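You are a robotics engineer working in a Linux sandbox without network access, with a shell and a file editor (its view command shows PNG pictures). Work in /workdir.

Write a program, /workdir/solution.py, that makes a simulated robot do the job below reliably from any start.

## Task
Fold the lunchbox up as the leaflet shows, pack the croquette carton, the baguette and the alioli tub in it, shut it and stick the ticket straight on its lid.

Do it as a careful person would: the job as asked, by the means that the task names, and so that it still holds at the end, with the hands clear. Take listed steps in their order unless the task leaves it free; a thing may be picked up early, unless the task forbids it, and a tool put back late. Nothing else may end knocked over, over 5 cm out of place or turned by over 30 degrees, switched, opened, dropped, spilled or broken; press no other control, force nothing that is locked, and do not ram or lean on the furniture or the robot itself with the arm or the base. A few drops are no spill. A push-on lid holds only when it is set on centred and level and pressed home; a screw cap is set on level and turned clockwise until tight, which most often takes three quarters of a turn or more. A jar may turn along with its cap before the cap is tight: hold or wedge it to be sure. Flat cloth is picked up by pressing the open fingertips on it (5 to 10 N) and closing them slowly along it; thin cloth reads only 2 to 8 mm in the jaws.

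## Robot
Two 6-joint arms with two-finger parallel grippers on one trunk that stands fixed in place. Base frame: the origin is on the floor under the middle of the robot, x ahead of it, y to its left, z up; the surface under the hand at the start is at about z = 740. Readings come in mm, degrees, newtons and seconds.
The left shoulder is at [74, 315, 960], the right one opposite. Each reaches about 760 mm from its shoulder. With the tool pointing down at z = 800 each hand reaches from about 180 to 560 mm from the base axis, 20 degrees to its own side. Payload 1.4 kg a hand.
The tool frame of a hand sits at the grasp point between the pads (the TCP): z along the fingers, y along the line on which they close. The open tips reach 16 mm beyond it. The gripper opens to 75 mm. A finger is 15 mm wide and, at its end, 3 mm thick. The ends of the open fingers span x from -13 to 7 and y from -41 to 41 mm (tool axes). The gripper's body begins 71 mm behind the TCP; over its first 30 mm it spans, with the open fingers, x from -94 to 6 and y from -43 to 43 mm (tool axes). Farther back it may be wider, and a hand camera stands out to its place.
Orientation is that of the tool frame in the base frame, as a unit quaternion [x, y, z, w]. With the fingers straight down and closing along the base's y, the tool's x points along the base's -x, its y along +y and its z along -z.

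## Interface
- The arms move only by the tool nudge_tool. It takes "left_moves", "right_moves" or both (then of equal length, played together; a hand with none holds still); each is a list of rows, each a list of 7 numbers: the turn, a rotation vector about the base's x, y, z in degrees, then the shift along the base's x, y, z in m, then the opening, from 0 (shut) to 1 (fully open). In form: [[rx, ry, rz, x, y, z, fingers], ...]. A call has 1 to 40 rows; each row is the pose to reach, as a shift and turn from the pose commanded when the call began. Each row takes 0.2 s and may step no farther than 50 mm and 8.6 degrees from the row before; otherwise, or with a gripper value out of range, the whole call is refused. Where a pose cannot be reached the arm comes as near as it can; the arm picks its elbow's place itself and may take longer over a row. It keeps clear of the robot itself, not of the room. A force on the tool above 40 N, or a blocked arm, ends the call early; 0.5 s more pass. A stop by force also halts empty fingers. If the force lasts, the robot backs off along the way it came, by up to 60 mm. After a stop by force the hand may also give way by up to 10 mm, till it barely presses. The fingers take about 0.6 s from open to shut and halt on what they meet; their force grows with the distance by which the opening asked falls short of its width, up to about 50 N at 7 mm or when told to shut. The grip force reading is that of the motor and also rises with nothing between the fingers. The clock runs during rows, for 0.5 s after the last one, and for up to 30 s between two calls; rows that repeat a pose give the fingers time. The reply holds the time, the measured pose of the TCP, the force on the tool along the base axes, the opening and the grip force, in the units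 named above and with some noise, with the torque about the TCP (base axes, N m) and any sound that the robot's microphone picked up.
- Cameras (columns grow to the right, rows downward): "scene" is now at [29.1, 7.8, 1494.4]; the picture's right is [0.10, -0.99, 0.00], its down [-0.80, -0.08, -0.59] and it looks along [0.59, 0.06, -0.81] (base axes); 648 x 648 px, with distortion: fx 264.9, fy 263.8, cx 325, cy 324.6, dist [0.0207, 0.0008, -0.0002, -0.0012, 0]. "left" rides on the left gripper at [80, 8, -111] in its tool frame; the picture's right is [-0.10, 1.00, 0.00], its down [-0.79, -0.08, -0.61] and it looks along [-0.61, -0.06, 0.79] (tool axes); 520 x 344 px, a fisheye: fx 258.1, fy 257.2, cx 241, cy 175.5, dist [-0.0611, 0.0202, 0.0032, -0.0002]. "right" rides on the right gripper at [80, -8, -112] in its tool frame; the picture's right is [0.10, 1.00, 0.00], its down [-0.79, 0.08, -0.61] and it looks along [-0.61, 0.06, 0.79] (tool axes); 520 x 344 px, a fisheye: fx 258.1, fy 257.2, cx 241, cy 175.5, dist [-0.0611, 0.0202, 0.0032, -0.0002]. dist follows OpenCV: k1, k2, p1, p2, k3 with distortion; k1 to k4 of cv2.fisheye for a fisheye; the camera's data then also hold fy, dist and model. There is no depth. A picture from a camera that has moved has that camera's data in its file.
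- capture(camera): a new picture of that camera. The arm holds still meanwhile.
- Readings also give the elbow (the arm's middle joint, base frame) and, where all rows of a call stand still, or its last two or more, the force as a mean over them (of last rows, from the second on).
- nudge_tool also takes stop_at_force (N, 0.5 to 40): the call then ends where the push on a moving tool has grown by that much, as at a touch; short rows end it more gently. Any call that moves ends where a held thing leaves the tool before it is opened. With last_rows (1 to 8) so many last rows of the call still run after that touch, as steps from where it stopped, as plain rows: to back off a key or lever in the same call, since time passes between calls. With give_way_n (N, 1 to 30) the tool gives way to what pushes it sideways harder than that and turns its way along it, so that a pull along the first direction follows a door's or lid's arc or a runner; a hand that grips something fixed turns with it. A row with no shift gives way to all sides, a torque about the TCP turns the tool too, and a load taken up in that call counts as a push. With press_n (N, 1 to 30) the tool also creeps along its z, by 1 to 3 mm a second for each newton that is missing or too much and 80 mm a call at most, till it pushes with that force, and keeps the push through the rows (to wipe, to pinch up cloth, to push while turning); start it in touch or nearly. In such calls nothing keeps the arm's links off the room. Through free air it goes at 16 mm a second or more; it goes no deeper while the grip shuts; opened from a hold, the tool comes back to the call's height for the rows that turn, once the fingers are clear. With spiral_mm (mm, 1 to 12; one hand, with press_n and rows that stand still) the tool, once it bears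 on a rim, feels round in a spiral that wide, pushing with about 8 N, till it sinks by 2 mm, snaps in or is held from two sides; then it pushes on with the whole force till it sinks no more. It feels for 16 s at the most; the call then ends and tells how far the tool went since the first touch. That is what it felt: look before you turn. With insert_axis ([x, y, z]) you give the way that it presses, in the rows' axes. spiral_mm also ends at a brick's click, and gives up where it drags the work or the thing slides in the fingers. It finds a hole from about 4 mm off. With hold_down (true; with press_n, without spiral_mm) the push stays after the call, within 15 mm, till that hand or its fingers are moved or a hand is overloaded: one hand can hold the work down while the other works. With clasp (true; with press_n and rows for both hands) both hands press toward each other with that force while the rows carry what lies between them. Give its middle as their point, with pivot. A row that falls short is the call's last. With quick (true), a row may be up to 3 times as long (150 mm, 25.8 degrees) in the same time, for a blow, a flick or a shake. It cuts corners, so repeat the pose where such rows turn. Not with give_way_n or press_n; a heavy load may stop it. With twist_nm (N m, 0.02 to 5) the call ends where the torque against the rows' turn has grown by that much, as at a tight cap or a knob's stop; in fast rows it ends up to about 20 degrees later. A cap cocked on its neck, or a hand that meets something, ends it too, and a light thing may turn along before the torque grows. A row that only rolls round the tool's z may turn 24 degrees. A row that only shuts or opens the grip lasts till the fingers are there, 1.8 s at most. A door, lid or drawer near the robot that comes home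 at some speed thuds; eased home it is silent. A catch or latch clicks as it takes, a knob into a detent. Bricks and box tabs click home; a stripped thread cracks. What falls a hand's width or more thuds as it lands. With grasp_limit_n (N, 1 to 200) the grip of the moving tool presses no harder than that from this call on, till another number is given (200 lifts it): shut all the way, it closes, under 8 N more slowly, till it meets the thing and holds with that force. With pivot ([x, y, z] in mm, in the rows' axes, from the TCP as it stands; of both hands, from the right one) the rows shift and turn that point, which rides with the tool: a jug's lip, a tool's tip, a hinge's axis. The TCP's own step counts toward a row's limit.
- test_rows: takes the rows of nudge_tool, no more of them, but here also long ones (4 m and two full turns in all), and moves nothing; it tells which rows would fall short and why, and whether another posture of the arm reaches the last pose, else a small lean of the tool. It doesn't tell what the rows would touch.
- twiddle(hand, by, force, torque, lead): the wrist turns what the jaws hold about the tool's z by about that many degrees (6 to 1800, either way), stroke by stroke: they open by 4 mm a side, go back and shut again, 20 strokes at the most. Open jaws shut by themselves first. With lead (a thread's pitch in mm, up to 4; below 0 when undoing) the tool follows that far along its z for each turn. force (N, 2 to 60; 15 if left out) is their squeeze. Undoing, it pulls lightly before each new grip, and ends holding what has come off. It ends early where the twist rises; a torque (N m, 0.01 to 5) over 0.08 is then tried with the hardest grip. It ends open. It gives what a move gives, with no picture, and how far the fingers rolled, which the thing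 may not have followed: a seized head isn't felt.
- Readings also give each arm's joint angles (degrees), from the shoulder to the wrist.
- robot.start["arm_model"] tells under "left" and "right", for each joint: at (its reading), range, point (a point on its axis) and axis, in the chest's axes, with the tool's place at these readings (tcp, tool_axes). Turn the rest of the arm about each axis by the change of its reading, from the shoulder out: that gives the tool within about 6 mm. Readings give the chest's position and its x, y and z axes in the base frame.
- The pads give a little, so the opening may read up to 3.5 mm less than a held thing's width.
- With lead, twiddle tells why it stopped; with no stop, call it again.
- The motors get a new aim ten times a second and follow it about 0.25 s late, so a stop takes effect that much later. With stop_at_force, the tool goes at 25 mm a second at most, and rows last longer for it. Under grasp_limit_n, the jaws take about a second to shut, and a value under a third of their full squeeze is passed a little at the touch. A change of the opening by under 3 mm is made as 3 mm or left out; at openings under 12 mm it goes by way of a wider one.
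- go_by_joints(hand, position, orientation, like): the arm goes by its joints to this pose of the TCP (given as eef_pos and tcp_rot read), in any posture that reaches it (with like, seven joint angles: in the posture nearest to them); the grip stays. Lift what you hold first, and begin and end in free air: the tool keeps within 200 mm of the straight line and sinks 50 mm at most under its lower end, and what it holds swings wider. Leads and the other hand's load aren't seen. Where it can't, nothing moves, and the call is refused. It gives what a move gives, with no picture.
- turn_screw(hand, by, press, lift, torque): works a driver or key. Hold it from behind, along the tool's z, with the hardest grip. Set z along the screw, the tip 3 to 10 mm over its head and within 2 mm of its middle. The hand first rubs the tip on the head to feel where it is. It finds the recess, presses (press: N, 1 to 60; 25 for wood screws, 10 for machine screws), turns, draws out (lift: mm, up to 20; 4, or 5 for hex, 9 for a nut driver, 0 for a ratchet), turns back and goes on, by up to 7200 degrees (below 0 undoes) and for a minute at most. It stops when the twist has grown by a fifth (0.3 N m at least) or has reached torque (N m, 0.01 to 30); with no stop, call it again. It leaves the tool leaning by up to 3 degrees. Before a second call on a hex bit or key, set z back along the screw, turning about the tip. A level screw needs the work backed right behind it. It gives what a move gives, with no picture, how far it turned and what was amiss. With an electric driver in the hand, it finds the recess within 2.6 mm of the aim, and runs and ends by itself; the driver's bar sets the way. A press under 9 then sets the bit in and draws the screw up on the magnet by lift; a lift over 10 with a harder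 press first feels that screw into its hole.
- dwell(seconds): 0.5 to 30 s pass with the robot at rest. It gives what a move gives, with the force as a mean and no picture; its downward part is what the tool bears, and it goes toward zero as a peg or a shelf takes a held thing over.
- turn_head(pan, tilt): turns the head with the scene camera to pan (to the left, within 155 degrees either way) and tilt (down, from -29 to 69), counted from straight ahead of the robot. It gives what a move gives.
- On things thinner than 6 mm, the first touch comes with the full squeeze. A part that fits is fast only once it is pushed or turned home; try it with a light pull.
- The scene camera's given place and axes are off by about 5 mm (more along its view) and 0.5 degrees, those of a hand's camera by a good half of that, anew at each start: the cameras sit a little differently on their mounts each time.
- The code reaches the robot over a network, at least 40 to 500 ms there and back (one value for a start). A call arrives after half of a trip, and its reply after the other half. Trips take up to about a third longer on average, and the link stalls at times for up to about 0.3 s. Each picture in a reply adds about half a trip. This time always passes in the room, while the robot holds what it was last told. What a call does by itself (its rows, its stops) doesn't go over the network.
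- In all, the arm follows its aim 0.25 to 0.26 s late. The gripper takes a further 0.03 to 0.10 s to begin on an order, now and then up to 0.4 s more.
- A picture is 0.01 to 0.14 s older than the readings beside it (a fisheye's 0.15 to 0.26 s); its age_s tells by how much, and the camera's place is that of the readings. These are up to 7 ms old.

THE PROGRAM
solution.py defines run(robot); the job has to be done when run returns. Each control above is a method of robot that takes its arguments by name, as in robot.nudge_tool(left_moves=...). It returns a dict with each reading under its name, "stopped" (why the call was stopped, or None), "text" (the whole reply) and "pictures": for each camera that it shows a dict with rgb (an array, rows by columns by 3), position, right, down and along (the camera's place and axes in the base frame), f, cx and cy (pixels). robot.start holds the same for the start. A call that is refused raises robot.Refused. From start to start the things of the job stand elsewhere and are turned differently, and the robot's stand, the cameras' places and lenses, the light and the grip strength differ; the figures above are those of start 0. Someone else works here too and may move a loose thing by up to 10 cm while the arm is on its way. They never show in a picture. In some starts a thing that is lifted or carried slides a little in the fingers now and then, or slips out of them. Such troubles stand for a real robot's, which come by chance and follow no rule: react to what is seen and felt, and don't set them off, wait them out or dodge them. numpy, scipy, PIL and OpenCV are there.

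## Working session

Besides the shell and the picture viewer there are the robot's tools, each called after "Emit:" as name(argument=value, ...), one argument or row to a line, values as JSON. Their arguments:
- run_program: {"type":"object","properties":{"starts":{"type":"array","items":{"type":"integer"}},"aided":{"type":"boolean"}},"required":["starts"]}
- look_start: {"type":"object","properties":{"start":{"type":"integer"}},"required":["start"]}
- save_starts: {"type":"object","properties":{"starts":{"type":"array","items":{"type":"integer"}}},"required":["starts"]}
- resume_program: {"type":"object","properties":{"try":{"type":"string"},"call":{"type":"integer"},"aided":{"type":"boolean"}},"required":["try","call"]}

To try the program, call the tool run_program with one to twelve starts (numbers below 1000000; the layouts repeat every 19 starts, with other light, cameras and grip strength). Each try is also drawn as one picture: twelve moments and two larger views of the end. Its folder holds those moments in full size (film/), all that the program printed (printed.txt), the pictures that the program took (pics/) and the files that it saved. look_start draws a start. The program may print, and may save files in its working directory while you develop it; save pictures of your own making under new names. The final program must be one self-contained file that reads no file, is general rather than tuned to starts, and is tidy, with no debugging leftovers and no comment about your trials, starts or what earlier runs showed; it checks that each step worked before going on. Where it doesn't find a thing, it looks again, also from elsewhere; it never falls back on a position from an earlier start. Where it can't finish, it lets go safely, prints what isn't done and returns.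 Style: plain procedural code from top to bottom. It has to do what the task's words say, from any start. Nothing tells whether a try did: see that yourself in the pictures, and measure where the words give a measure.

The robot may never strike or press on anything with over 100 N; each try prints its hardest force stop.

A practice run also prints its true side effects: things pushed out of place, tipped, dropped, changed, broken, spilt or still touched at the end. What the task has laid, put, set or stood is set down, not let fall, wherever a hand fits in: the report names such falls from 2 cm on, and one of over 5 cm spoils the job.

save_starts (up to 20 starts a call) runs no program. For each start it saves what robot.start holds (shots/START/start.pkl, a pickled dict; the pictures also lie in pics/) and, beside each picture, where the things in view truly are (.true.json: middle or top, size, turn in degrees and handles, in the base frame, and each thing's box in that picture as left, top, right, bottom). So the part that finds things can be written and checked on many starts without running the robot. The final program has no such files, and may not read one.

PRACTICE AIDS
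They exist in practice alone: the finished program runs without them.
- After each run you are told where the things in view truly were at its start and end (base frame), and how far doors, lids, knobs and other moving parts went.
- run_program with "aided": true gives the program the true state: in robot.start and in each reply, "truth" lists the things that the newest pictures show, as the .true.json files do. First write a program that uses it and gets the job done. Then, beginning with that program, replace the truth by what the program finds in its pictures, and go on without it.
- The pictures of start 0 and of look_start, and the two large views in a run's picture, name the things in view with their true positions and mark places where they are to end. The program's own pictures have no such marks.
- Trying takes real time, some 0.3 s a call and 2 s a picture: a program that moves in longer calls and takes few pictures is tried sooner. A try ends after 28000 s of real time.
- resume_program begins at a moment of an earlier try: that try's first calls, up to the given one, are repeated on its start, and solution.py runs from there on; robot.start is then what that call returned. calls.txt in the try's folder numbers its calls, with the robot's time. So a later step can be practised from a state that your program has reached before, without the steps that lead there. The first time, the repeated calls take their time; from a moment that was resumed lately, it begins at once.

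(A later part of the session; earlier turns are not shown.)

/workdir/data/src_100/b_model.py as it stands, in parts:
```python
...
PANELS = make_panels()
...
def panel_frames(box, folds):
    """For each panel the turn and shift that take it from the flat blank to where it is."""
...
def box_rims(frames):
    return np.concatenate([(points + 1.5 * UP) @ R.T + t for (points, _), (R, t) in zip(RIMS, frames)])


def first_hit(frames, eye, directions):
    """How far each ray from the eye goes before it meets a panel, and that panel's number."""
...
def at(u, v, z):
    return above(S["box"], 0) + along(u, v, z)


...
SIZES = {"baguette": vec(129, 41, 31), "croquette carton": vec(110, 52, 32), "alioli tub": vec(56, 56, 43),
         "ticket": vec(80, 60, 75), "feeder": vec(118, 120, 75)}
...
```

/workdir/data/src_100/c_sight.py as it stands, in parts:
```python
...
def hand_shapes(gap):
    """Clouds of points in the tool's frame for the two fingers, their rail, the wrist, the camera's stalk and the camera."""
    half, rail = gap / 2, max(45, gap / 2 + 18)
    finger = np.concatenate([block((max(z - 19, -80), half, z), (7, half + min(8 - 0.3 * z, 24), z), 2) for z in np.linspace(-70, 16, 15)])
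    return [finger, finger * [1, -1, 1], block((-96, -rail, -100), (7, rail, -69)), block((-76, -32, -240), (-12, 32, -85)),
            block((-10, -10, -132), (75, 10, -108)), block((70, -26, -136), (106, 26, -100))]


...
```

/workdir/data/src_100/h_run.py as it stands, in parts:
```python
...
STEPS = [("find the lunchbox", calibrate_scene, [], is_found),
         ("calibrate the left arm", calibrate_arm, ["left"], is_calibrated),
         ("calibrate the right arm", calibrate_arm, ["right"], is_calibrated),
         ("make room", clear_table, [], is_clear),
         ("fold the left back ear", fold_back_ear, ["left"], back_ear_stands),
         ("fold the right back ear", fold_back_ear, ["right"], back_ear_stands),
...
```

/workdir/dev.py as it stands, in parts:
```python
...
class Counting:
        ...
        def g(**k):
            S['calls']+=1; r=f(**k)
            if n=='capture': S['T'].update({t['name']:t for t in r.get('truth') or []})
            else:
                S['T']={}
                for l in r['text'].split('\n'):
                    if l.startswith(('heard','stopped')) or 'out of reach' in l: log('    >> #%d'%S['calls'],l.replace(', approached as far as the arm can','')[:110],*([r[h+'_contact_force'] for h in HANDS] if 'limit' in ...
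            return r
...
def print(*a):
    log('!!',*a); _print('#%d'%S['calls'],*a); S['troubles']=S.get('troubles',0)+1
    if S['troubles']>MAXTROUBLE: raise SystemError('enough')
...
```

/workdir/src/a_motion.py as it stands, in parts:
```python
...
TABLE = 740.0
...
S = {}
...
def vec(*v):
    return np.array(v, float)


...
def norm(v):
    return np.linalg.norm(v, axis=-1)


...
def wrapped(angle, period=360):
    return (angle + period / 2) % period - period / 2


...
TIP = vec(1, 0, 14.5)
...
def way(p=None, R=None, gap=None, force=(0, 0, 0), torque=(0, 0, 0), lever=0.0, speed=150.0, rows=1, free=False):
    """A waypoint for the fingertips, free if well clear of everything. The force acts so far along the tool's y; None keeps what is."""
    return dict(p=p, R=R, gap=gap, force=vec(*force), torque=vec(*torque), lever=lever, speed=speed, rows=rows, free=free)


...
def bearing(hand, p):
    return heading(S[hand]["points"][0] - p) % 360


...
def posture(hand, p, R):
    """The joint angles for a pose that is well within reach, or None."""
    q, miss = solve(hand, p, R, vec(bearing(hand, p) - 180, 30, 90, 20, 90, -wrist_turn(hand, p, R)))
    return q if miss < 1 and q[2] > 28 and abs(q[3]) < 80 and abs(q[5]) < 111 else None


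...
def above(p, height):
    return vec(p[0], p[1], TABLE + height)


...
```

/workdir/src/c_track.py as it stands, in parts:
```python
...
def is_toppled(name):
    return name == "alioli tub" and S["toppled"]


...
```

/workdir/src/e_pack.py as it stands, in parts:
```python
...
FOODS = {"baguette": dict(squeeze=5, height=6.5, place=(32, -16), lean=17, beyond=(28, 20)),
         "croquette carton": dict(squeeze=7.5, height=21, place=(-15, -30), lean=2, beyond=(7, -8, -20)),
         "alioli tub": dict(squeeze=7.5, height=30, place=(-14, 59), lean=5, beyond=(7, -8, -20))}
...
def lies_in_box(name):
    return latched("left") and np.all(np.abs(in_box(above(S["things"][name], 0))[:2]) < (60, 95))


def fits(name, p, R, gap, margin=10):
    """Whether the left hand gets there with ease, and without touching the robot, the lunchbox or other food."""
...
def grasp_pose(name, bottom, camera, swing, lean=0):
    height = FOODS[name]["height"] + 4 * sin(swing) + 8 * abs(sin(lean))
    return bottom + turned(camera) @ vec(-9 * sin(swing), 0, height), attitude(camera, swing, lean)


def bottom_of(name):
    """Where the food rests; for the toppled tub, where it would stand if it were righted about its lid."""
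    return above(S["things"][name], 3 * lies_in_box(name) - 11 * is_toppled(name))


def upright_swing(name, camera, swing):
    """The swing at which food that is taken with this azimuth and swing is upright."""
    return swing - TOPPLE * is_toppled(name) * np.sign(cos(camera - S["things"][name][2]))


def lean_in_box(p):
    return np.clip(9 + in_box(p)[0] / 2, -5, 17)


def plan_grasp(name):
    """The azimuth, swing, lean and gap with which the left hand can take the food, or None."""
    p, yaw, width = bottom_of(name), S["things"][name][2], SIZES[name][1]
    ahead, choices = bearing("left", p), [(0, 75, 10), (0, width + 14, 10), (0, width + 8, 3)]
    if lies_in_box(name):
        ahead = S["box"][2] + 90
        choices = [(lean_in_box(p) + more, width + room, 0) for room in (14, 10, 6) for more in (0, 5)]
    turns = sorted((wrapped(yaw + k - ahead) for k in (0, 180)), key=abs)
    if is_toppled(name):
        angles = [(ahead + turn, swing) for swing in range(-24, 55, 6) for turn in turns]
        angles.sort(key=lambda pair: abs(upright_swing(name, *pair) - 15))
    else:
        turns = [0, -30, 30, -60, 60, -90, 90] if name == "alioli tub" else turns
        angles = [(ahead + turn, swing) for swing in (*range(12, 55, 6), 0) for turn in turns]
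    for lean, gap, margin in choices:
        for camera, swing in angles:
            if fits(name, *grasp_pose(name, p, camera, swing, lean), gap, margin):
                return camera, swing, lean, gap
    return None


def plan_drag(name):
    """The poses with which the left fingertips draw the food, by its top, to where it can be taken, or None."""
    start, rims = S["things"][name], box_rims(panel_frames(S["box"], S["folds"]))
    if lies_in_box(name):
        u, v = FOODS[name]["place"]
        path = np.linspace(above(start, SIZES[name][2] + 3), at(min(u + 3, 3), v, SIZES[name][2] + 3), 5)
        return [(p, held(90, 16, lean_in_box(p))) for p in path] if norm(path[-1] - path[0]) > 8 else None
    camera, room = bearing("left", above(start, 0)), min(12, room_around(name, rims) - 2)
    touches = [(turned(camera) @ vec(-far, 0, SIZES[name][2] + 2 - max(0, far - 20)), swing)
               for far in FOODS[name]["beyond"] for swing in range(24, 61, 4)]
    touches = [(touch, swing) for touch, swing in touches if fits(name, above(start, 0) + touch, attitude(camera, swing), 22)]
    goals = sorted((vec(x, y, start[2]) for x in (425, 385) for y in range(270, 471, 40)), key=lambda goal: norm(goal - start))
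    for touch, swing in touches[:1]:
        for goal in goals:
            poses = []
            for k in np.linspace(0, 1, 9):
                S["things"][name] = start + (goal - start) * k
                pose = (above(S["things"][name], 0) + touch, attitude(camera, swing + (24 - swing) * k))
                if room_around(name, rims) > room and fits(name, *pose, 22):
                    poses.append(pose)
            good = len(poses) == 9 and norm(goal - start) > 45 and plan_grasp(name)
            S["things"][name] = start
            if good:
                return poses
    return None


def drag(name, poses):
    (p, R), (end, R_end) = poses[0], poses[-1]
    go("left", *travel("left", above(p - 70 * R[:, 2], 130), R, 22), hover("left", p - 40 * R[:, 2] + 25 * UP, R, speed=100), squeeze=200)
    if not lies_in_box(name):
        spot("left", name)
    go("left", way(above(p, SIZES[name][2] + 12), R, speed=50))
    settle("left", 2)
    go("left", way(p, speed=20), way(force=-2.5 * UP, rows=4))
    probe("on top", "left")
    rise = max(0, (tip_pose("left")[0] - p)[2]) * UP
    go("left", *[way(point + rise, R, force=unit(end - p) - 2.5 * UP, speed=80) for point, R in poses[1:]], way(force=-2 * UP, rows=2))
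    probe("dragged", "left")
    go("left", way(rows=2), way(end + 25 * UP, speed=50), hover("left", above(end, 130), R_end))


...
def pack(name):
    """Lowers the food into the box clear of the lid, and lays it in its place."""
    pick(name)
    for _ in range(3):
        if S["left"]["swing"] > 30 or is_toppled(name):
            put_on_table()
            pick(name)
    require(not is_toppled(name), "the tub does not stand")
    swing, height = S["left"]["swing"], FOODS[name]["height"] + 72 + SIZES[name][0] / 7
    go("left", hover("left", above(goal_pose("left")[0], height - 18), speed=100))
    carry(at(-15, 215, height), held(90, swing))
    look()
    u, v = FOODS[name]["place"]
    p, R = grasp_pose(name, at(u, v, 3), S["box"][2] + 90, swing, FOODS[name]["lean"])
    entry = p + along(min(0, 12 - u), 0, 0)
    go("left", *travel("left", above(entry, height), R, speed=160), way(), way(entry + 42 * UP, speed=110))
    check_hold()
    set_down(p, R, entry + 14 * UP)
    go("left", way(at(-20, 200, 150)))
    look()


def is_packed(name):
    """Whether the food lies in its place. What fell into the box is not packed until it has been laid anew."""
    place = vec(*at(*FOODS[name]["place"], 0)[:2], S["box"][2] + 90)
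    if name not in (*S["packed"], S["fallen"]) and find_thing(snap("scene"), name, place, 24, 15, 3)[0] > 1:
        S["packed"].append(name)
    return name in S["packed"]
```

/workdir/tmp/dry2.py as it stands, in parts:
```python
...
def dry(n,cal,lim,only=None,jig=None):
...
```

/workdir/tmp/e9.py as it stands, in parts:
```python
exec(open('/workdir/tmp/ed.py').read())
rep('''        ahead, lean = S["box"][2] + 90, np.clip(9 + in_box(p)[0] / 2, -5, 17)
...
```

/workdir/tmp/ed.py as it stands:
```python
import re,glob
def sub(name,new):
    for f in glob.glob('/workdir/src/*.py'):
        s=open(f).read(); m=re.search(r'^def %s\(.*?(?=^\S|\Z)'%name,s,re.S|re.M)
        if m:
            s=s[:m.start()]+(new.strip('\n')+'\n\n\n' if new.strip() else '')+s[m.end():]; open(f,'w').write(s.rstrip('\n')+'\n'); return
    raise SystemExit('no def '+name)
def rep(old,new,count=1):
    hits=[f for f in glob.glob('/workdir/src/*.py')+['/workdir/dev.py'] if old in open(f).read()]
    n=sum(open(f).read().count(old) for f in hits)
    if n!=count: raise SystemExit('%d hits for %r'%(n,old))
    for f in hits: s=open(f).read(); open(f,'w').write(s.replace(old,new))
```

```bash
cd /workdir; python3 tmp/lg.py '104_start114' 14 26 'things|on top|dragged|match|>>' | cut -c1-100;  python3 tmp/lg.py '104_start114' 16 70 'things|CASE|gripped|down|>>' | cut -c1-130
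```

```text
## 104_start114
things e0 #597 s1.27 s1.08 s1.08 bag[440,35,72] err[2,-2,-4] z24 t56 cro[347,498,0] err[0,-2,0] z16 
on top #608 l [42,28,38]e[-1,-1,4] r1F[-3,0,6] g 22.1 | [4,0,-1] lid-3
dragged #609 l [-6,-10,33]e[-9,6,-5] r2F[-3,3,0] g 22.1 | [2,-2,-1]
things e2 #612 s1.34 s1.08 s1.08 bag[407,20,71] err[-1,0,0] z18 t0 cro[347,498,0] err[0,-2,0] z16 t0
on top #619 l [2,22,29]e[-6,6,-5] r2F[-1,-1,5] g 21.8 | [-1,1,0]
dragged #620 l [-2,-14,27]e[-5,2,-7] r1F[0,1,1] g 21.8 | [-1,1,0]
things e4 #623 s1.34 s1.08 s1.08 bag[403,20,70] err[-2,0,0] z18 t0 cro[347,498,0] err[0,-2,0] z16 t0
on top #630 l [-1,20,29]e[-6,4,-5] r1F[0,0,2] g 22.4 | [0,1,0]
dragged #631 l [-4,-13,28]e[-7,3,-6] r2F[0,0,0] g 22.4 | [0,1,0]
things e6 #634 s1.34 s1.08 s1.08 bag[402,21,70] err[-1,0,-1] z18 t0 cro[347,498,0] err[0,-2,0] z16 t
on top #641 l [-1,20,29]e[-5,3,-5] r1F[0,0,2] g 22.4 | [0,1,0]
dragged #642 l [-4,-13,27]e[-7,3,-7] r2F[0,1,0] g 22.4 | [0,1,0]
things e8 #645 s1.33 s1.08 s1.08 bag[402,21,70] err[-1,0,-1] z18 t0 cro[347,498,0] err[0,-2,0] z16 t
on top #653 l [-1,20,29]e[-5,3,-5] r1F[1,-1,3] g 21.8 | [0,1,0]
dragged #654 l [-2,-13,29]e[-5,3,-6] r1F[-1,0,0] g 21.4 |
things e10 #657 s1.33 s1.08 s1.08 bag[402,21,70] err[-1,0,-1] z18 t0 cro[347,498,0] err[0,-2,0] z16 
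on top #665 l [0,21,29]e[-4,4,-5] r1F[0,-1,3] g 21.8 | [0,1,0]
dragged #666 l [-3,-13,28]e[-6,3,-6] r2F[-1,1,0] g 21.8 | [0,1,0]
!! pack the baguette: the fingers cannot get at the baguette
match #681 s bag 1.25 [400,15,70]
## 104_start114
things e20 #732 s1.08 ali[494,500,0] err[-1,-1,0] z22 t0
gripped #757 l [71,503,33]e[2,1,3] r0F[1,0,1] g 54.1 5.3 | [0,1,0]
CASE 450 380 180 12.0 -58.0
down #763 l [87,260,33]e[-3,0,1] r0F[-1,-1,0] g 53.8 | [0,1,0]
things e25 #767 s1.09 ali[495,258,0] err[-1,-1,0] z22 t0
things e26 #768 s1.09 ali[495,258,0] err[-1,-1,0] z22 t0
!! pack the alioli tub: the alioli tub has moved
things e31 #798 s1.09 ali[495,258,0] err[-1,-1,0] z22 t0
gripped #822 l [85,260,32]e[0,-1,1] r0F[-1,1,0] g 53.1 8.7 | [0,1,0]
CASE 470 330 150 12.0 82.0
>> #827 stopped in row 5 (left hand): the held thing left the tool; the commanded pose is now the measured one
!! pack the alioli tub: something slipped out of the fingers
things e37 #847 s1.09 ali[502,261,0] err[-2,-1,0] z22 t0
gripped #872 l [91,264,31]e[-1,-1,0] r0F[-1,0,-1] g 53.8 4.8 |
CASE 420 420 250 12.0 -58.0
down #881 l [89,260,32]e[-1,0,0] r0F[-1,0,0] g 53.8 |
things e42 #885 s1.09 ali[499,260,0] err[-1,0,0] z22 t0
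things e43 #886 s1.09 ali[499,260,0] err[-1,0,0] z22 t0
gripped #910 l [92,262,34]e[1,1,1] r0F[0,1,1] g 54.1 6.0 |
down #917 l [-61,409,30]e[0,1,3] r0F[-1,0,0] g 54.1 |
!! pack the alioli tub: laid on its side for test
things e49 #935 s0.83 s1.10 ali[362,422,68] err[8,17,0] z24 t76
gripped #957 l [-69,403,16]e[-2,0,-1] r1F[1,0,0] g 53.5 8.2 |
down #966 l [96,260,35]e[1,0,1] r0F[-1,0,0] g 53.5 | [0,1,0]
things e54 #970 s1.09 ali[498,260,0] err[-2,-1,0] z22 t0
gripped #994 l [91,262,33]e[3,0,2] r1F[2,-1,1] g 53.8 6.1 | [0,1,0]
CASE 560 400 200 12.0 82.0
down #1001 l [88,262,33]e[-2,1,1] r0F[0,-1,2] g 53.8 | [0,1,0]
things e59 #1005 s1.09 ali[495,261,0] err[-1,0,0] z22 t0
things e60 #1006 s1.09 ali[495,261,0] err[-1,0,0] z22 t0
gripped #1028 l [84,261,30]e[0,-1,-1] r0F[1,-1,0] g 54.1 5.9 | [0,1,0]
down #1035 l [146,408,36]e[0,1,3] r0F[0,0,1] g 54.1 |
!! pack the alioli tub: laid on its side for test
things e66 #1053 s0.83 s1.82 ali[548,393,-157] err[-15,-6,0] z24 t76
!! pack the alioli tub: the alioli tub has moved
things e70 #1076 s0.83 s1.83 ali[547,393,-158] err[-16,-6,0] z24 t76
gripped #1103 l [134,398,22]e[0,-1,0] r0F[0,0,0] g 53.5 7.0 |
down #1112 l [-36,253,31]e[-1,0,2] r0F[0,0,1] g 53.5 |
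things e75 #1116 s1.09 ali[381,259,0] err[-1,-2,0] z22 t0
gripped #1143 l [-31,255,31]e[-1,0,0] r0F[1,0,0] g 53.8 6.5 |
CASE 400 300 110 12.0 82.0
down #1151 l [86,260,31]e[-4,0,-1] r1F[-1,-1,-1] g 53.8 |
things e80 #1155 s1.09 ali[497,258,0] err[-1,-1,0] z22 t0
things e81 #1156 s1.09 ali[497,258,0] err[-1,-1,0] z22 t0
gripped #1181 l [86,260,31]e[0,-1,1] r0F[-3,-2,0] g 54.1 6.6 |
down #1191 l [-11,287,33]e[0,-1,1] r1F[-1,1,0] g 54.1 |
!! pack the alioli tub: laid on its side for test
things e87 #1209 s0.82 s1.39 ali[395,314,107] err[-4,16,0] z24 t76
gripped #1236 l [-18,301,24]e[1,0,2] r0F[0,1,0] g 53.5 8.0 |
down #1244 l [-36,253,33]e[-2,0,3] r0F[-4,0,2] g 53.5 |
things e92 #1248 s1.09 ali[379,259,0] err[-1,-2,0] z22 t0
gripped #1276 l [-32,253,31]e[0,-1,1] r0F[-1,0,0] g 53.5 9.3 |
down #1291 l [-11,54,53]e[4,-3,17] r1F[-2,1,8] g 54.1 |
!! pack the alioli tub: it did not take
things e100 #1315 s0.89 s1.35 ali[382,74,-120] err[-4,7,0] z27 t76
>> #1325 stopped in row 1 (left hand): the arm was blocked (forearm on something outside); the commanded pose is now th
>> #1327 stopped in row 2 (left hand): the arm was blocked (forearm on something outside); the commanded pose is now th
!! pack the alioli tub: a hand was stopped on its way
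!! Not done: pack the alioli tub, fold the lid's flaps, crease the lid, shut the lid, stick the ticket on, press the lid home
```

```bash
cd /workdir && tail -8 runs/104_start114/log.txt | cut -c1-220; ls runs/104_start114/film; sed -n '1318,1329p' runs/104_start114/calls.txt | cut -c1-220; python3 tmp/lg.py '104_start114' 16 170 'spot' | grep -B1 "has moved" | cut -c1-130
```

```text
  match     #1313 t1791 s ali 0.87 [370.1  71.2  86.5]
  things e100 #1315 s0.89 s1.35  ali[ 382   74 -120] err[-3.7  7.4 -0. ] z27 t76
  look e101 #1319 [396.5   5.5  -3.5] moved [-0.  -0.   0.1] q0.91 LI=87 LT=93 RI=87 RT=93 | ERR [-0.1 -0.4 -0.1]  0.4s
     in box bag[14. 18.] y-23 z18 t0 cro[-28. -26.] y-1 z31 t33 ali[-14.  60.] y19 z27 t76
    >> #1325 stopped in row 1 (left hand): the arm was blocked (forearm on something outside); the commanded pose is now th
    >> #1327 stopped in row 2 (left hand): the arm was blocked (forearm on something outside); the commanded pose is now th
!! pack the alioli tub: a hand was stopped on its way
!! Not done: pack the alioli tub, fold the lid's flaps, crease the lid, shut the lid, stick the ticket on, press the lid home
00_0s.png
01_612s.png
02_1043s.png
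03_1200s.png
04_1407s.png
05_1476s.png
06_1495s.png
07_1658s.png
08_1683s.png
09_1774s.png
10_1792s.png
11_1828s.png
1318 1797.2 s capture
1319 1797.5 s capture
1320 1802.8 s nudge_tool
1321 1805.0 s nudge_tool
1322 1805.9 s nudge_tool
1323 1806.7 s nudge_tool
1324 1807.8 s nudge_tool
1325 1809.2 s nudge_tool
1326 1810.9 s dwell
1327 1812.5 s nudge_tool
1328 1814.2 s dwell
1329 1815.2 s nudge_tool
spot e29 #782 l0.46 s0.00 ali[492,259,0] err[-4,0,0] z22 t0
!! pack the alioli tub: the alioli tub has moved
--
spot e68 #1060 l0.43 s0.00 ali[548,393,-157] err[-15,-6,0] z24 t76
!! pack the alioli tub: the alioli tub has moved
```

```bash
cd /workdir && cat > tmp/e10.py <<'E'
exec(open('/workdir/tmp/ed.py').read())
sub('plan_grasp','''def hand_angles(name, ahead):
    """The azimuths and swings with which the hand may take the food, the best first."""
    turns = sorted((wrapped(S["things"][name][2] + k - ahead) for k in (0, 180)), key=abs)
    if is_toppled(name):
        return sorted(((ahead + turn, swing) for swing in range(-24, 55, 6) for turn in turns),
                      key=lambda angles: abs(upright_swing(name, *angles) - 15))
    if name == "alioli tub":
        turns = [0, -30, 30, -60, 60, -90, 90]
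    return [(ahead + turn, swing) for swing in (*range(12, 55, 6), 6, 0) for turn in turns]


def plan_grasp(name):
    """The azimuth, swing, lean and gap with which the left hand can take the food, or None."""
    p, width = bottom_of(name), SIZES[name][1]
    ahead, choices = bearing("left", p), [(0, 75, 10), (0, width + 14, 10), (0, width + 8, 3)]
    if lies_in_box(name):
        ahead = S["box"][2] + 90
        choices = [(lean_in_box(p) + more, width + room, 0) for more in (0, 5, -5, 10, 15) for room in (14, 10, 6)]
    for lean, gap, margin in choices:
        for camera, swing in hand_angles(name, ahead):
            if fits(name, *grasp_pose(name, p, camera, swing, lean), gap, margin):
                return camera, swing, lean, gap
    return None
''')
rep('name, place, 24, 15, 3)','name, place, 16, 10, 3)')
E
python3 tmp/e10.py; cat > tmp/t37.py <<'E'
import sys; sys.argv=['x']
__name__='x'; exec(open('tmp/dry2.py').read())
def why(name,p,R,gap,margin=0):
    cloud, frames = (np.concatenate(hand_shapes(gap)) - TIP) @ R.T + p, panel_frames(S["box"], S["folds"])
    rims, spokes = box_rims(frames), ((p - 100 * R[:, 2], cloud), (p, cloud[(cloud - p) @ R[:, 2] > -20]))
    o=[]
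    for hub,ends in spokes:
        d,k=first_hit(frames, hub, ends - hub); i=d.argmin()
        if d[i]<1: o.append((list(PANELS)[k[i]],((ends[i]-p)@R+TIP).round().tolist(),round((1-d[i])*norm(ends[i]-hub))))
    return o,posture("left", p + (12, 0, 0), R) is not None
def st():
    S['packed']=list(FOODS); S['folds']['lid']=0; n='baguette'; S['things'][n]=vec(404,16,72)
    for sw in (0,12,24):
        for lean in (12,22): print(sw,lean,why(n,*grasp_pose(n,bottom_of(n),72,sw,lean),55))
    for n,us,yaws in (('baguette',(-36,-20,0,20,36),(60,70,80,90,100,120)),('croquette carton',(-30,-12,5,20,32),(0,45,60,70,80,90,100,120)),('alioli tub',(-30,-12,5,20,30),(0,))):
      for v in ((-25,25) if n[0]!='a' else (50,65)):
        for u in us:
            o=[]
            for yaw in yaws:
                S['things'][n]=vec(398+u,v,yaw); g=plan_grasp(n); o.append('%d:'%yaw+('-' if not g else '%d/%d/%d'%g[1:]))
            print(n[:3],u,v,*o,end=' | ' if n[0]=='a' else '\n')
STEPS[18]=('x',st,[],None)
dry(9,119,3,[18],lambda:S.update(station=vec(0,0,0)))
E
OMP_NUM_THREADS=1 python3 tmp/t37.py
```

```text
0 12 ([('front', [-58.0, -47.0, -39.0], 9)], False)
0 22 ([('front', [-52.0, -45.0, -33.0], 14), ('base', [-3.0, -31.0, 16.0], 5)], False)
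12 12 ([], False)
12 22 ([('front', [-46.0, -44.0, -27.0], 2), ('base', [7.0, -31.0, 16.0], 5)], False)
24 12 ([], False)
24 22 ([('front', [-52.0, -45.0, -33.0], 10), ('base', [7.0, -31.0, 16.0], 5)], False)
bag -36 -25 60:- 70:- 80:- 90:- 100:- 120:-
bag -20 -25 60:- 70:6/4/51 80:- 90:18/-1/47 100:0/-1/47 120:42/9/55
bag 0 -25 60:- 70:- 80:- 90:12/9/55 100:12/9/55 120:18/9/55
bag 20 -25 60:- 70:- 80:- 90:12/17/51 100:12/17/51 120:24/17/47
bag 36 -25 60:- 70:- 80:- 90:- 100:- 120:-
bag -36 25 60:- 70:- 80:- 90:- 100:- 120:-
bag -20 25 60:- 70:6/4/51 80:0/9/55 90:18/-6/55 100:0/-1/47 120:42/9/55
bag 0 25 60:- 70:- 80:- 90:12/9/55 100:12/9/55 120:18/9/55
bag 20 25 60:- 70:- 80:- 90:12/17/51 100:12/17/51 120:24/17/47
bag 36 25 60:- 70:- 80:- 90:- 100:- 120:-
cro -30 -25 0:12/-5/66 45:- 60:- 70:- 80:- 90:- 100:- 120:-
cro -12 -25 0:18/3/66 45:30/3/62 60:18/-2/58 70:6/-2/58 80:- 90:18/3/66 100:0/3/66 120:18/3/58
cro 5 -25 0:30/11/66 45:- 60:- 70:- 80:- 90:12/11/66 100:12/11/66 120:24/11/66
cro 20 -25 0:36/17/66 45:- 60:- 70:- 80:- 90:12/17/66 100:12/17/66 120:30/17/66
cro 32 -25 0:42/17/66 45:- 60:- 70:- 80:- 90:12/32/58 100:12/32/58 120:24/27/58
cro -30 25 0:12/-5/66 45:- 60:- 70:- 80:- 90:- 100:- 120:-
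cro -12 25 0:18/3/66 45:42/3/66 60:30/3/66 70:12/-2/66 80:0/3/62 90:12/3/62 100:0/3/66 120:18/3/58
cro 5 25 0:30/11/66 45:- 60:- 70:- 80:- 90:12/11/66 100:12/11/66 120:24/11/66
cro 20 25 0:36/17/66 45:- 60:- 70:- 80:- 90:12/17/66 100:12/17/66 120:30/17/66
cro 32 25 0:42/17/66 45:- 60:- 70:- 80:- 90:0/27/58 100:12/32/58 120:24/27/58
ali -30 50 0:18/-5/62 | ali -12 50 0:12/3/70 | ali 5 50 0:12/11/70 | ali 20 50 0:12/17/70 | ali 30 50 0:42/17/70 | ali -30 65 0:- | ali -12 65 0:12/3/70 | ali 5 65 0:12/11/70 | ali 20 65 0:12/17/70 | ali 30 65 0:24/27/62 | 
```

```bash
cd /workdir && cat > tmp/e11.py <<'E'
exec(open('/workdir/tmp/ed.py').read())
sub('hand_angles','''def hand_angles(name, ahead, askew):
    """The azimuths and swings with which the hand may take the food, the best first."""
    turns = sorted((wrapped(S["things"][name][2] + askew + k - ahead) for k in (0, 180)), key=abs)
    if is_toppled(name):
        return sorted(((ahead + turn, swing) for swing in range(-24, 55, 6) for turn in turns),
                      key=lambda angles: abs(upright_swing(name, *angles) - 15))
    if name == "alioli tub":
        turns = [0, -30, 30, -60, 60, -90, 90]
    return [(ahead + turn, swing) for swing in (*range(12, 55, 6), 0) for turn in turns]
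''')
sub('plan_grasp','''def plan_grasp(name):
    """The azimuth, swing, lean and gap with which the left hand can take the food, or None."""
    p, width = bottom_of(name), SIZES[name][1]
    ahead, choices = bearing("left", p), [(0, 0, 75, 10), (0, 0, width + 14, 10), (0, 0, width + 8, 3)]
    if lies_in_box(name):
        ahead = S["box"][2] + 90
        choices = [(askew, lean_in_box(p) + more, min(75, width + room + askew / 2), 0)
                   for askew in (0, 10, 20, 30) for room in (14, 10, 6) for more in (0, 5, -5)]
    for askew, lean, gap, margin in choices:
        for camera, swing in hand_angles(name, ahead, askew):
            if fits(name, *grasp_pose(name, p, camera, swing, lean), gap, margin):
                return camera, swing, lean, gap
    return None
''')
rep('''        if S["left"]["swing"] > 30 or is_toppled(name):''','''        if S["left"]["swing"] > 30 or is_toppled(name) or lies_in_box(name):''')
rep('''    """Lowers the food into the box clear of the lid, and lays it in its place."""''','''    """Takes the food up, anew if the hold is awkward, lowers it into the box clear of the lid and lays it in its place."""''')
rep('''        u, v = FOODS[name]["place"]
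        path = np.linspace(above(start, SIZES[name][2] + 3), at(min(u + 3, 3), v, SIZES[name][2] + 3), 5)''','''        (u, v), top = FOODS[name]["place"], SIZES[name][2] + 3 + 11 * is_toppled(name)
        path = np.linspace(above(start, top), at(min(u + 5, 6), v, top), 5)''')
rep('way(above(p, SIZES[name][2] + 12), R, speed=50)','way(above(p, max(SIZES[name][2], p[2] - TABLE) + 10), R, speed=50)')
E
python3 tmp/e11.py; OMP_NUM_THREADS=1 python3 tmp/t37.py | grep "^bag.* 25\|^cro.* 25"; python3 mk.py --first 14 --run 100_start114 --last 14 --trouble 3
```

```text
bag -36 25 60:- 70:- 80:- 90:- 100:- 120:-
bag -20 25 60:- 70:12/4/47 80:18/-6/56 90:18/-6/55 100:0/-6/55 120:36/-1/61
bag 0 25 60:12/4/70 70:12/4/65 80:12/9/60 90:12/9/55 100:12/9/55 120:18/9/55
bag 20 25 60:12/12/62 70:12/12/61 80:12/12/60 90:12/12/55 100:18/12/55 120:24/17/47
bag 36 25 60:- 70:- 80:- 90:- 100:- 120:-
cro -30 25 0:12/-5/66 45:- 60:- 70:- 80:- 90:- 100:- 120:24/-5/75
cro -12 25 0:18/3/66 45:42/3/66 60:30/3/66 70:12/-2/66 80:0/3/62 90:18/-2/66 100:0/3/66 120:30/-2/66
cro 5 25 0:30/11/66 45:- 60:12/11/75 70:12/11/75 80:12/11/71 90:12/11/66 100:12/11/66 120:24/11/66
cro 20 25 0:36/17/66 45:- 60:12/17/75 70:12/17/75 80:12/17/71 90:12/17/66 100:12/17/66 120:30/17/66
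cro 32 25 0:42/17/66 45:- 60:- 70:- 80:- 90:- 100:- 120:42/22/68
resume 100_start114 call 595
```

Emit:
resume_program(
  try="100_start114",
  call=595,
  aided=true,
)

```text
start 114: the program ran to its end; ended at 1134 s after 201 calls; force stops 0; side effects: none; picture: runs/105_start114/film.png
truly, at the start (base frame, mm): lunchbox middle [313.0, 19.0, 741.0], turned -72.0 degrees; croquette carton middle [469.0, 294.0, 756.0], turned 56.0 degrees; lunchbox inside top [317.0, 20.0, 743.0], turned -72.0 degrees; baguette middle [677.0, 387.0, 755.0], turned -51.0 degrees; alioli tub middle [497.0, 415.0, 762.0], turned 90.0 degrees; ticket middle [498.0, -266.0, 815.0], turned -70.0 degrees; lunchbox front wall middle [225.0, -10.0, 741.0], turned to 0.0 degrees (shut 90.0, open 0.0); lunchbox right front ear middle [266.0, -131.0, 741.0], turned to -0.0 degrees (shut 90.0, open 0.0); lunchbox right outer wall middle [356.0, -109.0, 741.0], turned to 0.0 degrees (shut 90.0, open 0.0); lunchbox right wall top middle [367.0, -142.0, 741.0], turned to 0.0 degrees (shut 90.0, open 0.0); lunchbox back wall middle [401.0, 48.0, 741.0], turned to -0.0 degrees (shut 90.0, open 0.0); lunchbox right back ear middle [440.0, -73.0, 741.0], turned to 0.0 degrees (shut 90.0, open 0.0); lunchbox left front ear middle [186.0, 111.0, 741.0], turned to -0.0 degrees (shut 90.0, open 0.0); lunchbox right inner wall middle [378.0, -175.0, 741.0], turned to 0.0 degrees (shut 90.0, open 0.0); lunchbox left outer wall middle [270.0, 147.0, 741.0], turned to 0.0 degrees (shut 90.0, open 0.0); lunchbox left wall top middle [259.0, 180.0, 741.0], turned to 0.0 degrees (shut 90.0, open 0.0)
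truly, at the end (base frame, mm): lunchbox middle [400.0, -1.0, 741.0], turned -93.0 degrees; croquette carton middle [348.0, 492.0, 756.0], turned 0.0 degrees; lunchbox inside top [404.0, -1.0, 743.0], turned -93.0 degrees; baguette middle [432.0, -22.0, 758.0], turned -91.0 degrees; alioli tub middle [496.0, 494.0, 762.0], turned 76.0 degrees; ticket middle [498.0, -266.0, 815.0], turned -70.0 degrees; lunchbox left lid wing middle [470.0, 111.0, 865.0], turned to 0.0 degrees (shut 90.0, open 0.0); lunchbox left wall top middle [405.0, 99.0, 804.0], turned to 91.4 degrees (shut 90.0, open 0.0); lunchbox left outer wall middle [405.0, 103.0, 773.0], turned to 89.6 degrees (shut 90.0, open 0.0); lunchbox left inner wall middle [405.0, 95.0, 773.0], turned to 87.9 degrees (shut 90.0, open 0.0); lunchbox lid middle [465.0, -4.0, 864.0], turned to -1.3 degrees (shut 90.0, open 0.0); lunchbox tuck flap middle [468.0, -4.0, 952.0], turned to 0.0 degrees (shut 90.0, open 0.0); lunchbox front wall middle [339.0, 2.0, 773.0], turned to 89.4 degrees (shut 90.0, open 0.0); lunchbox back wall middle [462.0, -4.0, 773.0], turned to 89.4 degrees (shut 90.0, open 0.0); lunchbox right wall top middle [396.0, -101.0, 804.0], turned to 90.8 degrees (shut 90.0, open 0.0); lunchbox right inner wall middle [396.0, -97.0, 773.0], turned to 88.6 degrees (shut 90.0, open 0.0)
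truly, parts that move: lunchbox front wall turns from 90 (shut) to 0 (open) degrees: 0 at the start, 0 to 89.4 on the way, 89.4 at the end; lunchbox right front ear turns from 90 (shut) to 0 (open) degrees: -0 at the start, -0 to -0 on the way, -0 at the end; lunchbox right outer wall turns from 90 (shut) to 0 (open) degrees: 0 at the start, 0 to 89.6 on the way, 89.6 at the end; lunchbox right wall top turns from 90 (shut) to 0 (open) degrees: 0 at the start, 0 to 90.8 on the way, 90.8 at the end; lunchbox back wall turns from 90 (shut) to 0 (open) degrees: -0 at the start, -0 to 89.4 on the way, 89.4 at the end; lunchbox right back ear turns from 90 (shut) to 0 (open) degrees: 0 at the start, 0 to 89.5 on the way, 89.5 at the end; lunchbox left front ear turns from 90 (shut) to 0 (open) degrees: -0 at the start, -0 to -0 on the way, -0 at the end; lunchbox right inner wall turns from 90 (shut) to 0 (open) degrees: 0 at the start, 0 to 88.6 on the way, 88.6 at the end
#648 pack the baguette: something slipped out of the fingers
#728 pack the baguette: something slipped out of the fingers
END last step 15
```

```bash
cd /workdir && python3 tmp/lg.py '105_start114' 14 46 'things|on top|dragged|gripped|lifted|down|>>' | cut -c1-100; for r in runs/09[4-8]_* runs/100_*; do n=$(grep -c "slipped out" $r/printed.txt); g=$(grep -c lifted $r/log.txt 2>/dev/null); echo -n "${r#runs/}:$n/$g "; done | sed 's/_start/_/g'
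```

```text
## 105_start114
things e0 #597 s1.26 s1.08 s1.08 bag[440,38,74] err[2,2,-2] z24 t56 cro[347,498,0] err[0,-2,0] z16 t
on top #608 l [36,36,32]e[-7,4,-2] r1F[-2,2,4] g 22.1 | [5,1,-1] lid-2
dragged #609 l [-4,-9,28]e[-10,8,-6] r2F[-1,3,0] g 22.1 | [5,1,-1]
things e2 #612 s1.26 s1.08 s1.08 bag[431,31,75] err[-2,-2,1] z18 t0 cro[347,498,0] err[0,-2,0] z16 t
on top #619 l [22,29,28]e[-6,4,-6] r2F[1,-1,2] g 21.8 | [-1,1,0]
dragged #620 l [2,-12,29]e[-4,4,-5] r1F[-2,2,0] g 21.8 | [-2,-1,0]
things e4 #623 s1.35 s1.08 s1.08 bag[415,21,68] err[-1,0,0] z18 t0 cro[347,498,0] err[0,-2,0] z16 t0
gripped #646 l [17,11,15]e[2,-2,2] r1F[-1,0,1] g 38.0 4.7 | [0,1,0]
>> #647 stopped in row 4 (left hand): the held thing left the tool; the commanded pose is now the me
!! pack the baguette: something slipped out of the fingers
things e7 #667 s1.34 s1.08 s1.08 bag[415,21,80] err[-2,0,0] z18 t0 cro[347,498,0] err[0,-2,0] z16 t0
gripped #688 l [19,12,16]e[4,-2,4] r1F[-1,0,1] g 34.6 7.4 | [0,1,0]
lifted #689 l [-15,201,110]e[0,1,0] r1F[3,-1,0] g 34.6 |
down #697 l [90,259,16]e[0,0,8] r0F[-2,0,4] g 34.6 |
things e9 #701 s1.59 s1.08 s1.08 bag[497,260,2] err[-2,-1,1] z15 t0 cro[347,498,0] err[0,-2,0] z16 t
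gripped #724 l [89,261,8]e[0,0,1] r0F[-3,-1,0] g 37.3 6.1 |
lifted #725 l [86,261,63]e[2,-1,0] r1F[0,0,-2] g 37.3 |
>> #727 stopped in row 9 (left hand): the held thing left the tool; the commanded pose is now the me
!! pack the baguette: something slipped out of the fingers
things e15 #747 s1.57 s1.08 s1.08 bag[456,256,-26] err[-2,-2,2] z15 t0 cro[347,498,0] err[0,-2,0] z1
gripped #772 l [48,253,8]e[0,0,1] r0F[1,0,0] g 37.3 6.0 |
lifted #773 l [47,256,64]e[4,1,1] r1F[0,-1,-2] g 37.3 |
down #788 l [32,-19,15]e[0,-1,1] r1F[-2,1,0] g 37.3 |
094_20:0/9 094_21:0/10 094_22:0/7 094_23:1/8 094_24:0/8 094_25:0/9 094_26:0/7 094_27:0/9 095_28:0/ 095_29:0/ 095_30:0/ 095_31:0/ 095_32:0/ 095_33:0/ 095_34:0/ 095_35:1/ 095_36:0/ 095_37:0/ 096_30:0/10 096_32:0/9 096_33:1/8 097_30:0/0 098_100:2/6 098_101:0/9 098_102:1/8 098_103:0/9 098_104:0/7 098_105:0/4 098_106:0/10 098_107:0/9 098_108:1/9 098_109:0/8 098_110:0/9 098_111:0/8 100_112:0/8 100_113:0/10 100_114:1/7 100_115:1/10 100_116:0/10 100_117:0/7 100_118:0/8 100_119:2/7 100_120:0/9 100_121:0/7 100_122:0/9 100_123:0/7 
```

```bash
cd /workdir; python3 mk.py --cheat look,survey,things,spot && OMP_NUM_THREADS=1 timeout 500 python3 tmp/mock.py 9 2>&1 | tail -4 | cut -c1-200; python3 mk.py --final; python3 tmp/lint.py; python3 mk.py
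```

```text
#1736 the left side sprang open
#1781 the left side sprang open
#1826 the left side sprang open
9 2517.0000000000214
unused top set()
2155 lines
```

```bash
cd /workdir && OMP_NUM_THREADS=1 timeout 550 python3 tmp/dry2.py "[7]" 55 0 2>&1 | cut -c1-260 | tail -12
```

```text
L7 s20 t918 b LIMIT -19 [ 22. -20.  67.] [-23. -20.  73.]
```

Emit:
run_program(
  starts=[124,125,126,127,128,129,130,131,132,133,134,135],
  aided=true,
)

```text
start 124: the program ran to its end; ended at 1297 s after 937 calls; force stops 1, the hardest at 40 N; side effects: none; picture: runs/106_start124/film.png
truly, at the start (base frame, mm): lunchbox middle [305.0, 19.0, 741.0], turned -100.0 degrees; croquette carton middle [444.0, 442.0, 756.0], turned -89.0 degrees; lunchbox inside top [309.0, 18.0, 743.0], turned -100.0 degrees; baguette middle [527.0, 272.0, 755.0], turned -91.0 degrees; alioli tub middle [591.0, 484.0, 762.0], turned 149.0 degrees; ticket middle [360.0, -396.0, 815.0], turned -82.0 degrees; lunchbox right outer wall middle [281.0, -114.0, 741.0], turned to 0.0 degrees (shut 90.0, open 0.0); lunchbox right front ear middle [192.0, -90.0, 741.0], turned to -0.0 degrees (shut 90.0, open 0.0); lunchbox right wall top middle [275.0, -148.0, 741.0], turned to 0.0 degrees (shut 90.0, open 0.0); lunchbox front wall middle [213.0, 35.0, 741.0], turned to 0.0 degrees (shut 90.0, open 0.0); lunchbox right back ear middle [373.0, -123.0, 741.0], turned to 0.0 degrees (shut 90.0, open 0.0); lunchbox right inner wall middle [269.0, -182.0, 741.0], turned to 0.0 degrees (shut 90.0, open 0.0); lunchbox left inner wall middle [341.0, 220.0, 741.0], turned to 0.0 degrees (shut 90.0, open 0.0); lunchbox back wall middle [396.0, 3.0, 741.0], turned to -0.0 degrees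 (shut 90.0, open 0.0); lunchbox left wall top middle [335.0, 186.0, 741.0], turned to 0.0 degrees (shut 90.0, open 0.0); lunchbox left outer wall middle [328.0, 152.0, 741.0], turned to 0.0 degrees (shut 90.0, open 0.0)
truly, at the end (base frame, mm): ticket middle [396.0, -31.0, 805.0], turned -88.0 degrees; label feeder middle [403.0, -390.0, 777.0], turned -82.0 degrees; lunchbox right wall top middle [393.0, -110.0, 804.0], turned to 90.7 degrees (shut 90.0, open 0.0); lunchbox left wall top middle [391.0, 90.0, 805.0], turned to 89.0 degrees (shut 90.0, open 0.0); lunchbox right outer wall middle [393.0, -113.0, 773.0], turned to 89.6 degrees (shut 90.0, open 0.0); lunchbox left outer wall middle [391.0, 94.0, 773.0], turned to 89.6 degrees (shut 90.0, open 0.0); lunchbox right inner wall middle [393.0, -106.0, 773.0], turned to 88.6 degrees (shut 90.0, open 0.0); lunchbox left inner wall middle [391.0, 87.0, 774.0], turned to 90.3 degrees (shut 90.0, open 0.0)
truly, parts that move: lunchbox right outer wall turns from 90 (shut) to 0 (open) degrees: 0 at the start, 0 to 90.4 on the way, 89.6 at the end; lunchbox right front ear turns from 90 (shut) to 0 (open) degrees: -0 at the start, -0 to 171.3 on the way, 89.5 at the end; lunchbox right wall top turns from 90 (shut) to 0 (open) degrees: 0 at the start, 0 to 98.5 on the way, 90.7 at the end; lunchbox front wall turns from 90 (shut) to 0 (open) degrees: 0 at the start, 0 to 125.1 on the way, 89.4 at the end; lunchbox right back ear turns from 90 (shut) to 0 (open) degrees: 0 at the start, 0 to 172 on the way, 89.7 at the end; lunchbox right inner wall turns from 90 (shut) to 0 (open) degrees: 0 at the start, 0 to 98.4 on the way, 88.6 at the end; lunchbox left inner wall turns from 90 (shut) to 0 (open) degrees: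 0 at the start, 0 to 111.7 on the way, 90.3 at the end; lunchbox back wall turns from 90 (shut) to 0 (open) degrees: -0 at the start, -0 to 91.2 on the way, 91 at the end
#501 pack the baguette: something slipped out of the fingers
#604 pack the croquette carton: something slipped out of the fingers

start 125: the program ran to its end; ended at 1400 s after 1053 calls; force stops 0; side effects: none; picture: runs/106_start125/film.png
truly, at the start (base frame, mm): lunchbox middle [245.0, -22.0, 741.0], turned -99.0 degrees; croquette carton middle [585.0, 176.0, 756.0], turned -87.0 degrees; lunchbox inside top [249.0, -22.0, 743.0], turned -99.0 degrees; baguette middle [432.0, 222.0, 755.0], turned -143.0 degrees; alioli tub middle [680.0, 321.0, 762.0], turned -172.0 degrees; ticket middle [513.0, -351.0, 815.0], turned -51.0 degrees; lunchbox back wall middle [337.0, -36.0, 741.0], turned to -0.0 degrees (shut 90.0, open 0.0); lunchbox right back ear middle [317.0, -161.0, 741.0], turned to 0.0 degrees (shut 90.0, open 0.0); lunchbox lid middle [428.0, -49.0, 741.0], turned to -0.0 degrees (shut 90.0, open 0.0); lunchbox right lid wing middle [411.0, -164.0, 741.0], turned to 0.0 degrees (shut 90.0, open 0.0); lunchbox right outer wall middle [225.0, -155.0, 741.0], turned to 0.0 degrees (shut 90.0, open 0.0); lunchbox right wall top middle [220.0, -190.0, 741.0], turned to 0.0 degrees (shut 90.0, open 0.0); lunchbox right inner wall middle [215.0, -223.0, 741.0], turned to 0.0 degrees (shut 90.0, open 0.0); lunchbox left back ear middle [355.0, 90.0, 741.0], turned to 0.0 degrees (shut 90.0, open 0.0); lunchbox front wall middle [154.0, -8.0, 741.0], turned to 0.0 degrees (shut 90.0, open 0.0); lunchbox right front ear middle [136.0, -134.0, 741.0],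 turned to -0.0 degrees (shut 90.0, open 0.0)
truly, at the end (base frame, mm): ticket middle [398.0, -17.0, 805.0], turned -88.0 degrees; label feeder middle [546.0, -324.0, 777.0], turned -51.0 degrees; lunchbox right wall top middle [393.0, -95.0, 804.0], turned to 90.6 degrees (shut 90.0, open 0.0); lunchbox left wall top middle [389.0, 105.0, 804.0], turned to 90.6 degrees (shut 90.0, open 0.0); lunchbox right outer wall middle [393.0, -99.0, 773.0], turned to 89.6 degrees (shut 90.0, open 0.0); lunchbox left outer wall middle [389.0, 109.0, 773.0], turned to 89.6 degrees (shut 90.0, open 0.0); lunchbox right inner wall middle [393.0, -91.0, 773.0], turned to 88.8 degrees (shut 90.0, open 0.0); lunchbox right lid wing middle [393.0, -87.0, 779.0], turned to 89.1 degrees (shut 90.0, open 0.0); lunchbox left inner wall middle [389.0, 101.0, 773.0], turned to 88.7 degrees (shut 90.0, open 0.0); lunchbox left lid wing middle [390.0, 97.0, 779.0], turned to 89.1 degrees (shut 90.0, open 0.0)
truly, parts that move: lunchbox back wall turns from 90 (shut) to 0 (open) degrees: -0 at the start, -0 to 91.2 on the way, 91.1 at the end; lunchbox right back ear turns from 90 (shut) to 0 (open) degrees: 0 at the start, 0 to 172 on the way, 89.5 at the end; lunchbox lid turns from 90 (shut) to 0 (open) degrees: -0 at the start, -2.2 to 91.2 on the way, 91.1 at the end; lunchbox right lid wing turns from 90 (shut) to 0 (open) degrees: 0 at the start, 0 to 156.6 on the way, 89.1 at the end; lunchbox right outer wall turns from 90 (shut) to 0 (open) degrees: 0 at the start, 0 to 90.4 on the way, 89.6 at the end; lunchbox right wall top turns from 90 (shut) to 0 (open) degrees: 0 at the start, 0 to 98.3 on the way, 90.6 at the end; lunchbox right inner wall turns from 90 (shut) to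 0 (open) degrees: 0 at the start, 0 to 96.1 on the way, 88.8 at the end; lunchbox left back ear turns from 90 (shut) to 0 (open) degrees: 0 at the start, 0 to 172 on the way, 89.5 at the end
#69 make room: the baguette has moved

start 126: the program ran to its end; ended at 856 s after 552 calls; force stops 0; side effects: none; picture: runs/106_start126/film.png
truly, at the start (base frame, mm): lunchbox middle [314.0, -50.0, 741.0], turned -73.0 degrees; croquette carton middle [390.0, 237.0, 756.0], turned 104.0 degrees; lunchbox inside top [318.0, -49.0, 743.0], turned -73.0 degrees; baguette middle [579.0, 191.0, 755.0], turned 179.0 degrees; alioli tub middle [527.0, 262.0, 762.0], turned 164.0 degrees; ticket middle [551.0, -406.0, 815.0], turned -118.0 degrees; lunchbox right outer wall middle [354.0, -179.0, 741.0], turned to 0.0 degrees (shut 90.0, open 0.0); lunchbox right front ear middle [264.0, -198.0, 741.0], turned to -0.0 degrees (shut 90.0, open 0.0); lunchbox front wall middle [226.0, -77.0, 741.0], turned to 0.0 degrees (shut 90.0, open 0.0); lunchbox right wall top middle [364.0, -212.0, 741.0], turned to 0.0 degrees (shut 90.0, open 0.0); lunchbox right back ear middle [439.0, -145.0, 741.0], turned to 0.0 degrees (shut 90.0, open 0.0); lunchbox back wall middle [404.0, -23.0, 741.0], turned to -0.0 degrees (shut 90.0, open 0.0); lunchbox right inner wall middle [374.0, -245.0, 741.0], turned to 0.0 degrees (shut 90.0, open 0.0); lunchbox left outer wall middle [275.0, 79.0, 741.0], turned to 0.0 degrees (shut 90.0, open 0.0); lunchbox left front ear middle [190.0, 45.0, 741.0], turned to -0.0 degrees (shut 90.0, open 0.0); lunchbox right lid wing middle [525.0, -107.0, 741.0], turned to 0.0 degrees (shut 90.0, open 0.0)
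truly, at the end (base frame, mm): lunchbox middle [378.0, 10.0, 742.0], turned -89.0 degrees; croquette carton middle [498.0, 452.0, 756.0], turned -179.0 degrees; lunchbox inside top [382.0, 10.0, 743.0], turned -89.0 degrees; baguette middle [353.0, 512.0, 755.0], turned -178.0 degrees; alioli tub middle [527.0, 262.0, 762.0], turned 164.0 degrees; ticket middle [551.0, -406.0, 815.0], turned -118.0 degrees; lunchbox left inner wall middle [373.0, 184.0, 809.0], turned to 2.8 degrees (shut 90.0, open 0.0); lunchbox right inner wall middle [382.0, -163.0, 810.0], turned to 3.6 degrees (shut 90.0, open 0.0); lunchbox left wall top middle [374.0, 168.0, 779.0], turned to 25.9 degrees (shut 90.0, open 0.0); lunchbox right wall top middle [382.0, -148.0, 779.0], turned to 26.0 degrees (shut 90.0, open 0.0); lunchbox left front ear middle [328.0, 114.0, 779.0], turned to 80.1 degrees (shut 90.0, open 0.0); lunchbox right front ear middle [334.0, -92.0, 779.0], turned to 88.8 degrees (shut 90.0, open 0.0); lunchbox right outer wall middle [381.0, -120.0, 759.0], turned to 33.3 degrees (shut 90.0, open 0.0); lunchbox left outer wall middle [374.0, 140.0, 759.0], turned to 32.9 degrees (shut 90.0, open 0.0); label feeder middle [589.0, -426.0, 777.0], turned -118.0 degrees; lunchbox left back ear middle [450.0, 116.0, 780.0], turned to 80.9 degrees (shut 90.0, open 0.0)
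truly, parts that move: lunchbox right outer wall turns from 90 (shut) to 0 (open) degrees: 0 at the start, 0 to 73.3 on the way, 33.3 at the end; lunchbox right front ear turns from 90 (shut) to 0 (open) degrees: -0 at the start, -0 to 171.8 on the way, 88.8 at the end; lunchbox front wall turns from 90 (shut) to 0 (open) degrees: 0 at the start, 0 to 123.8 on the way, 69.5 at the end; lunchbox right wall top turns from 90 (shut) to 0 (open) degrees: 0 at the start, 0 to 56.8 on the way, 26 at the end; lunchbox right back ear turns from 90 (shut) to 0 (open) degrees: 0 at the start, 0 to 172 on the way, 81.3 at the end; lunchbox back wall turns from 90 (shut) to 0 (open) degrees: -0 at the start, -0 to 89.8 on the way, 28.9 at the end; lunchbox right inner wall turns from 90 (shut) to 0 (open) degrees: 0 at the start, 0 to 15.7 on the way, 3.6 at the end; lunchbox left outer wall turns from 90 (shut) to 0 (open) degrees: 0 at the start, 0 to 73.7 on the way, 32.9 at the end
#412 close the right side: a place is out of reach
#431 close the right side: a place is out of reach
#450 close the right side: a place is out of reach
#469 close the right side: a place is out of reach
#488 close the right side: a place is out of reach
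#507 close the right side: a place is out of reach
#526 close the right side: a place is out of reach
#545 close the right side: a place is out of reach
#545 Not done: close the right side, close the left side, pack the baguette, pack the croquette carton, pack the alioli tub, fold the lid's flaps, crease the lid, shut the lid, stick the ticket on, press the lid home

start 127: the program ran to its end; ended at 1228 s after 936 calls; force stops 0; side effects: none; picture: runs/106_start127/film.png
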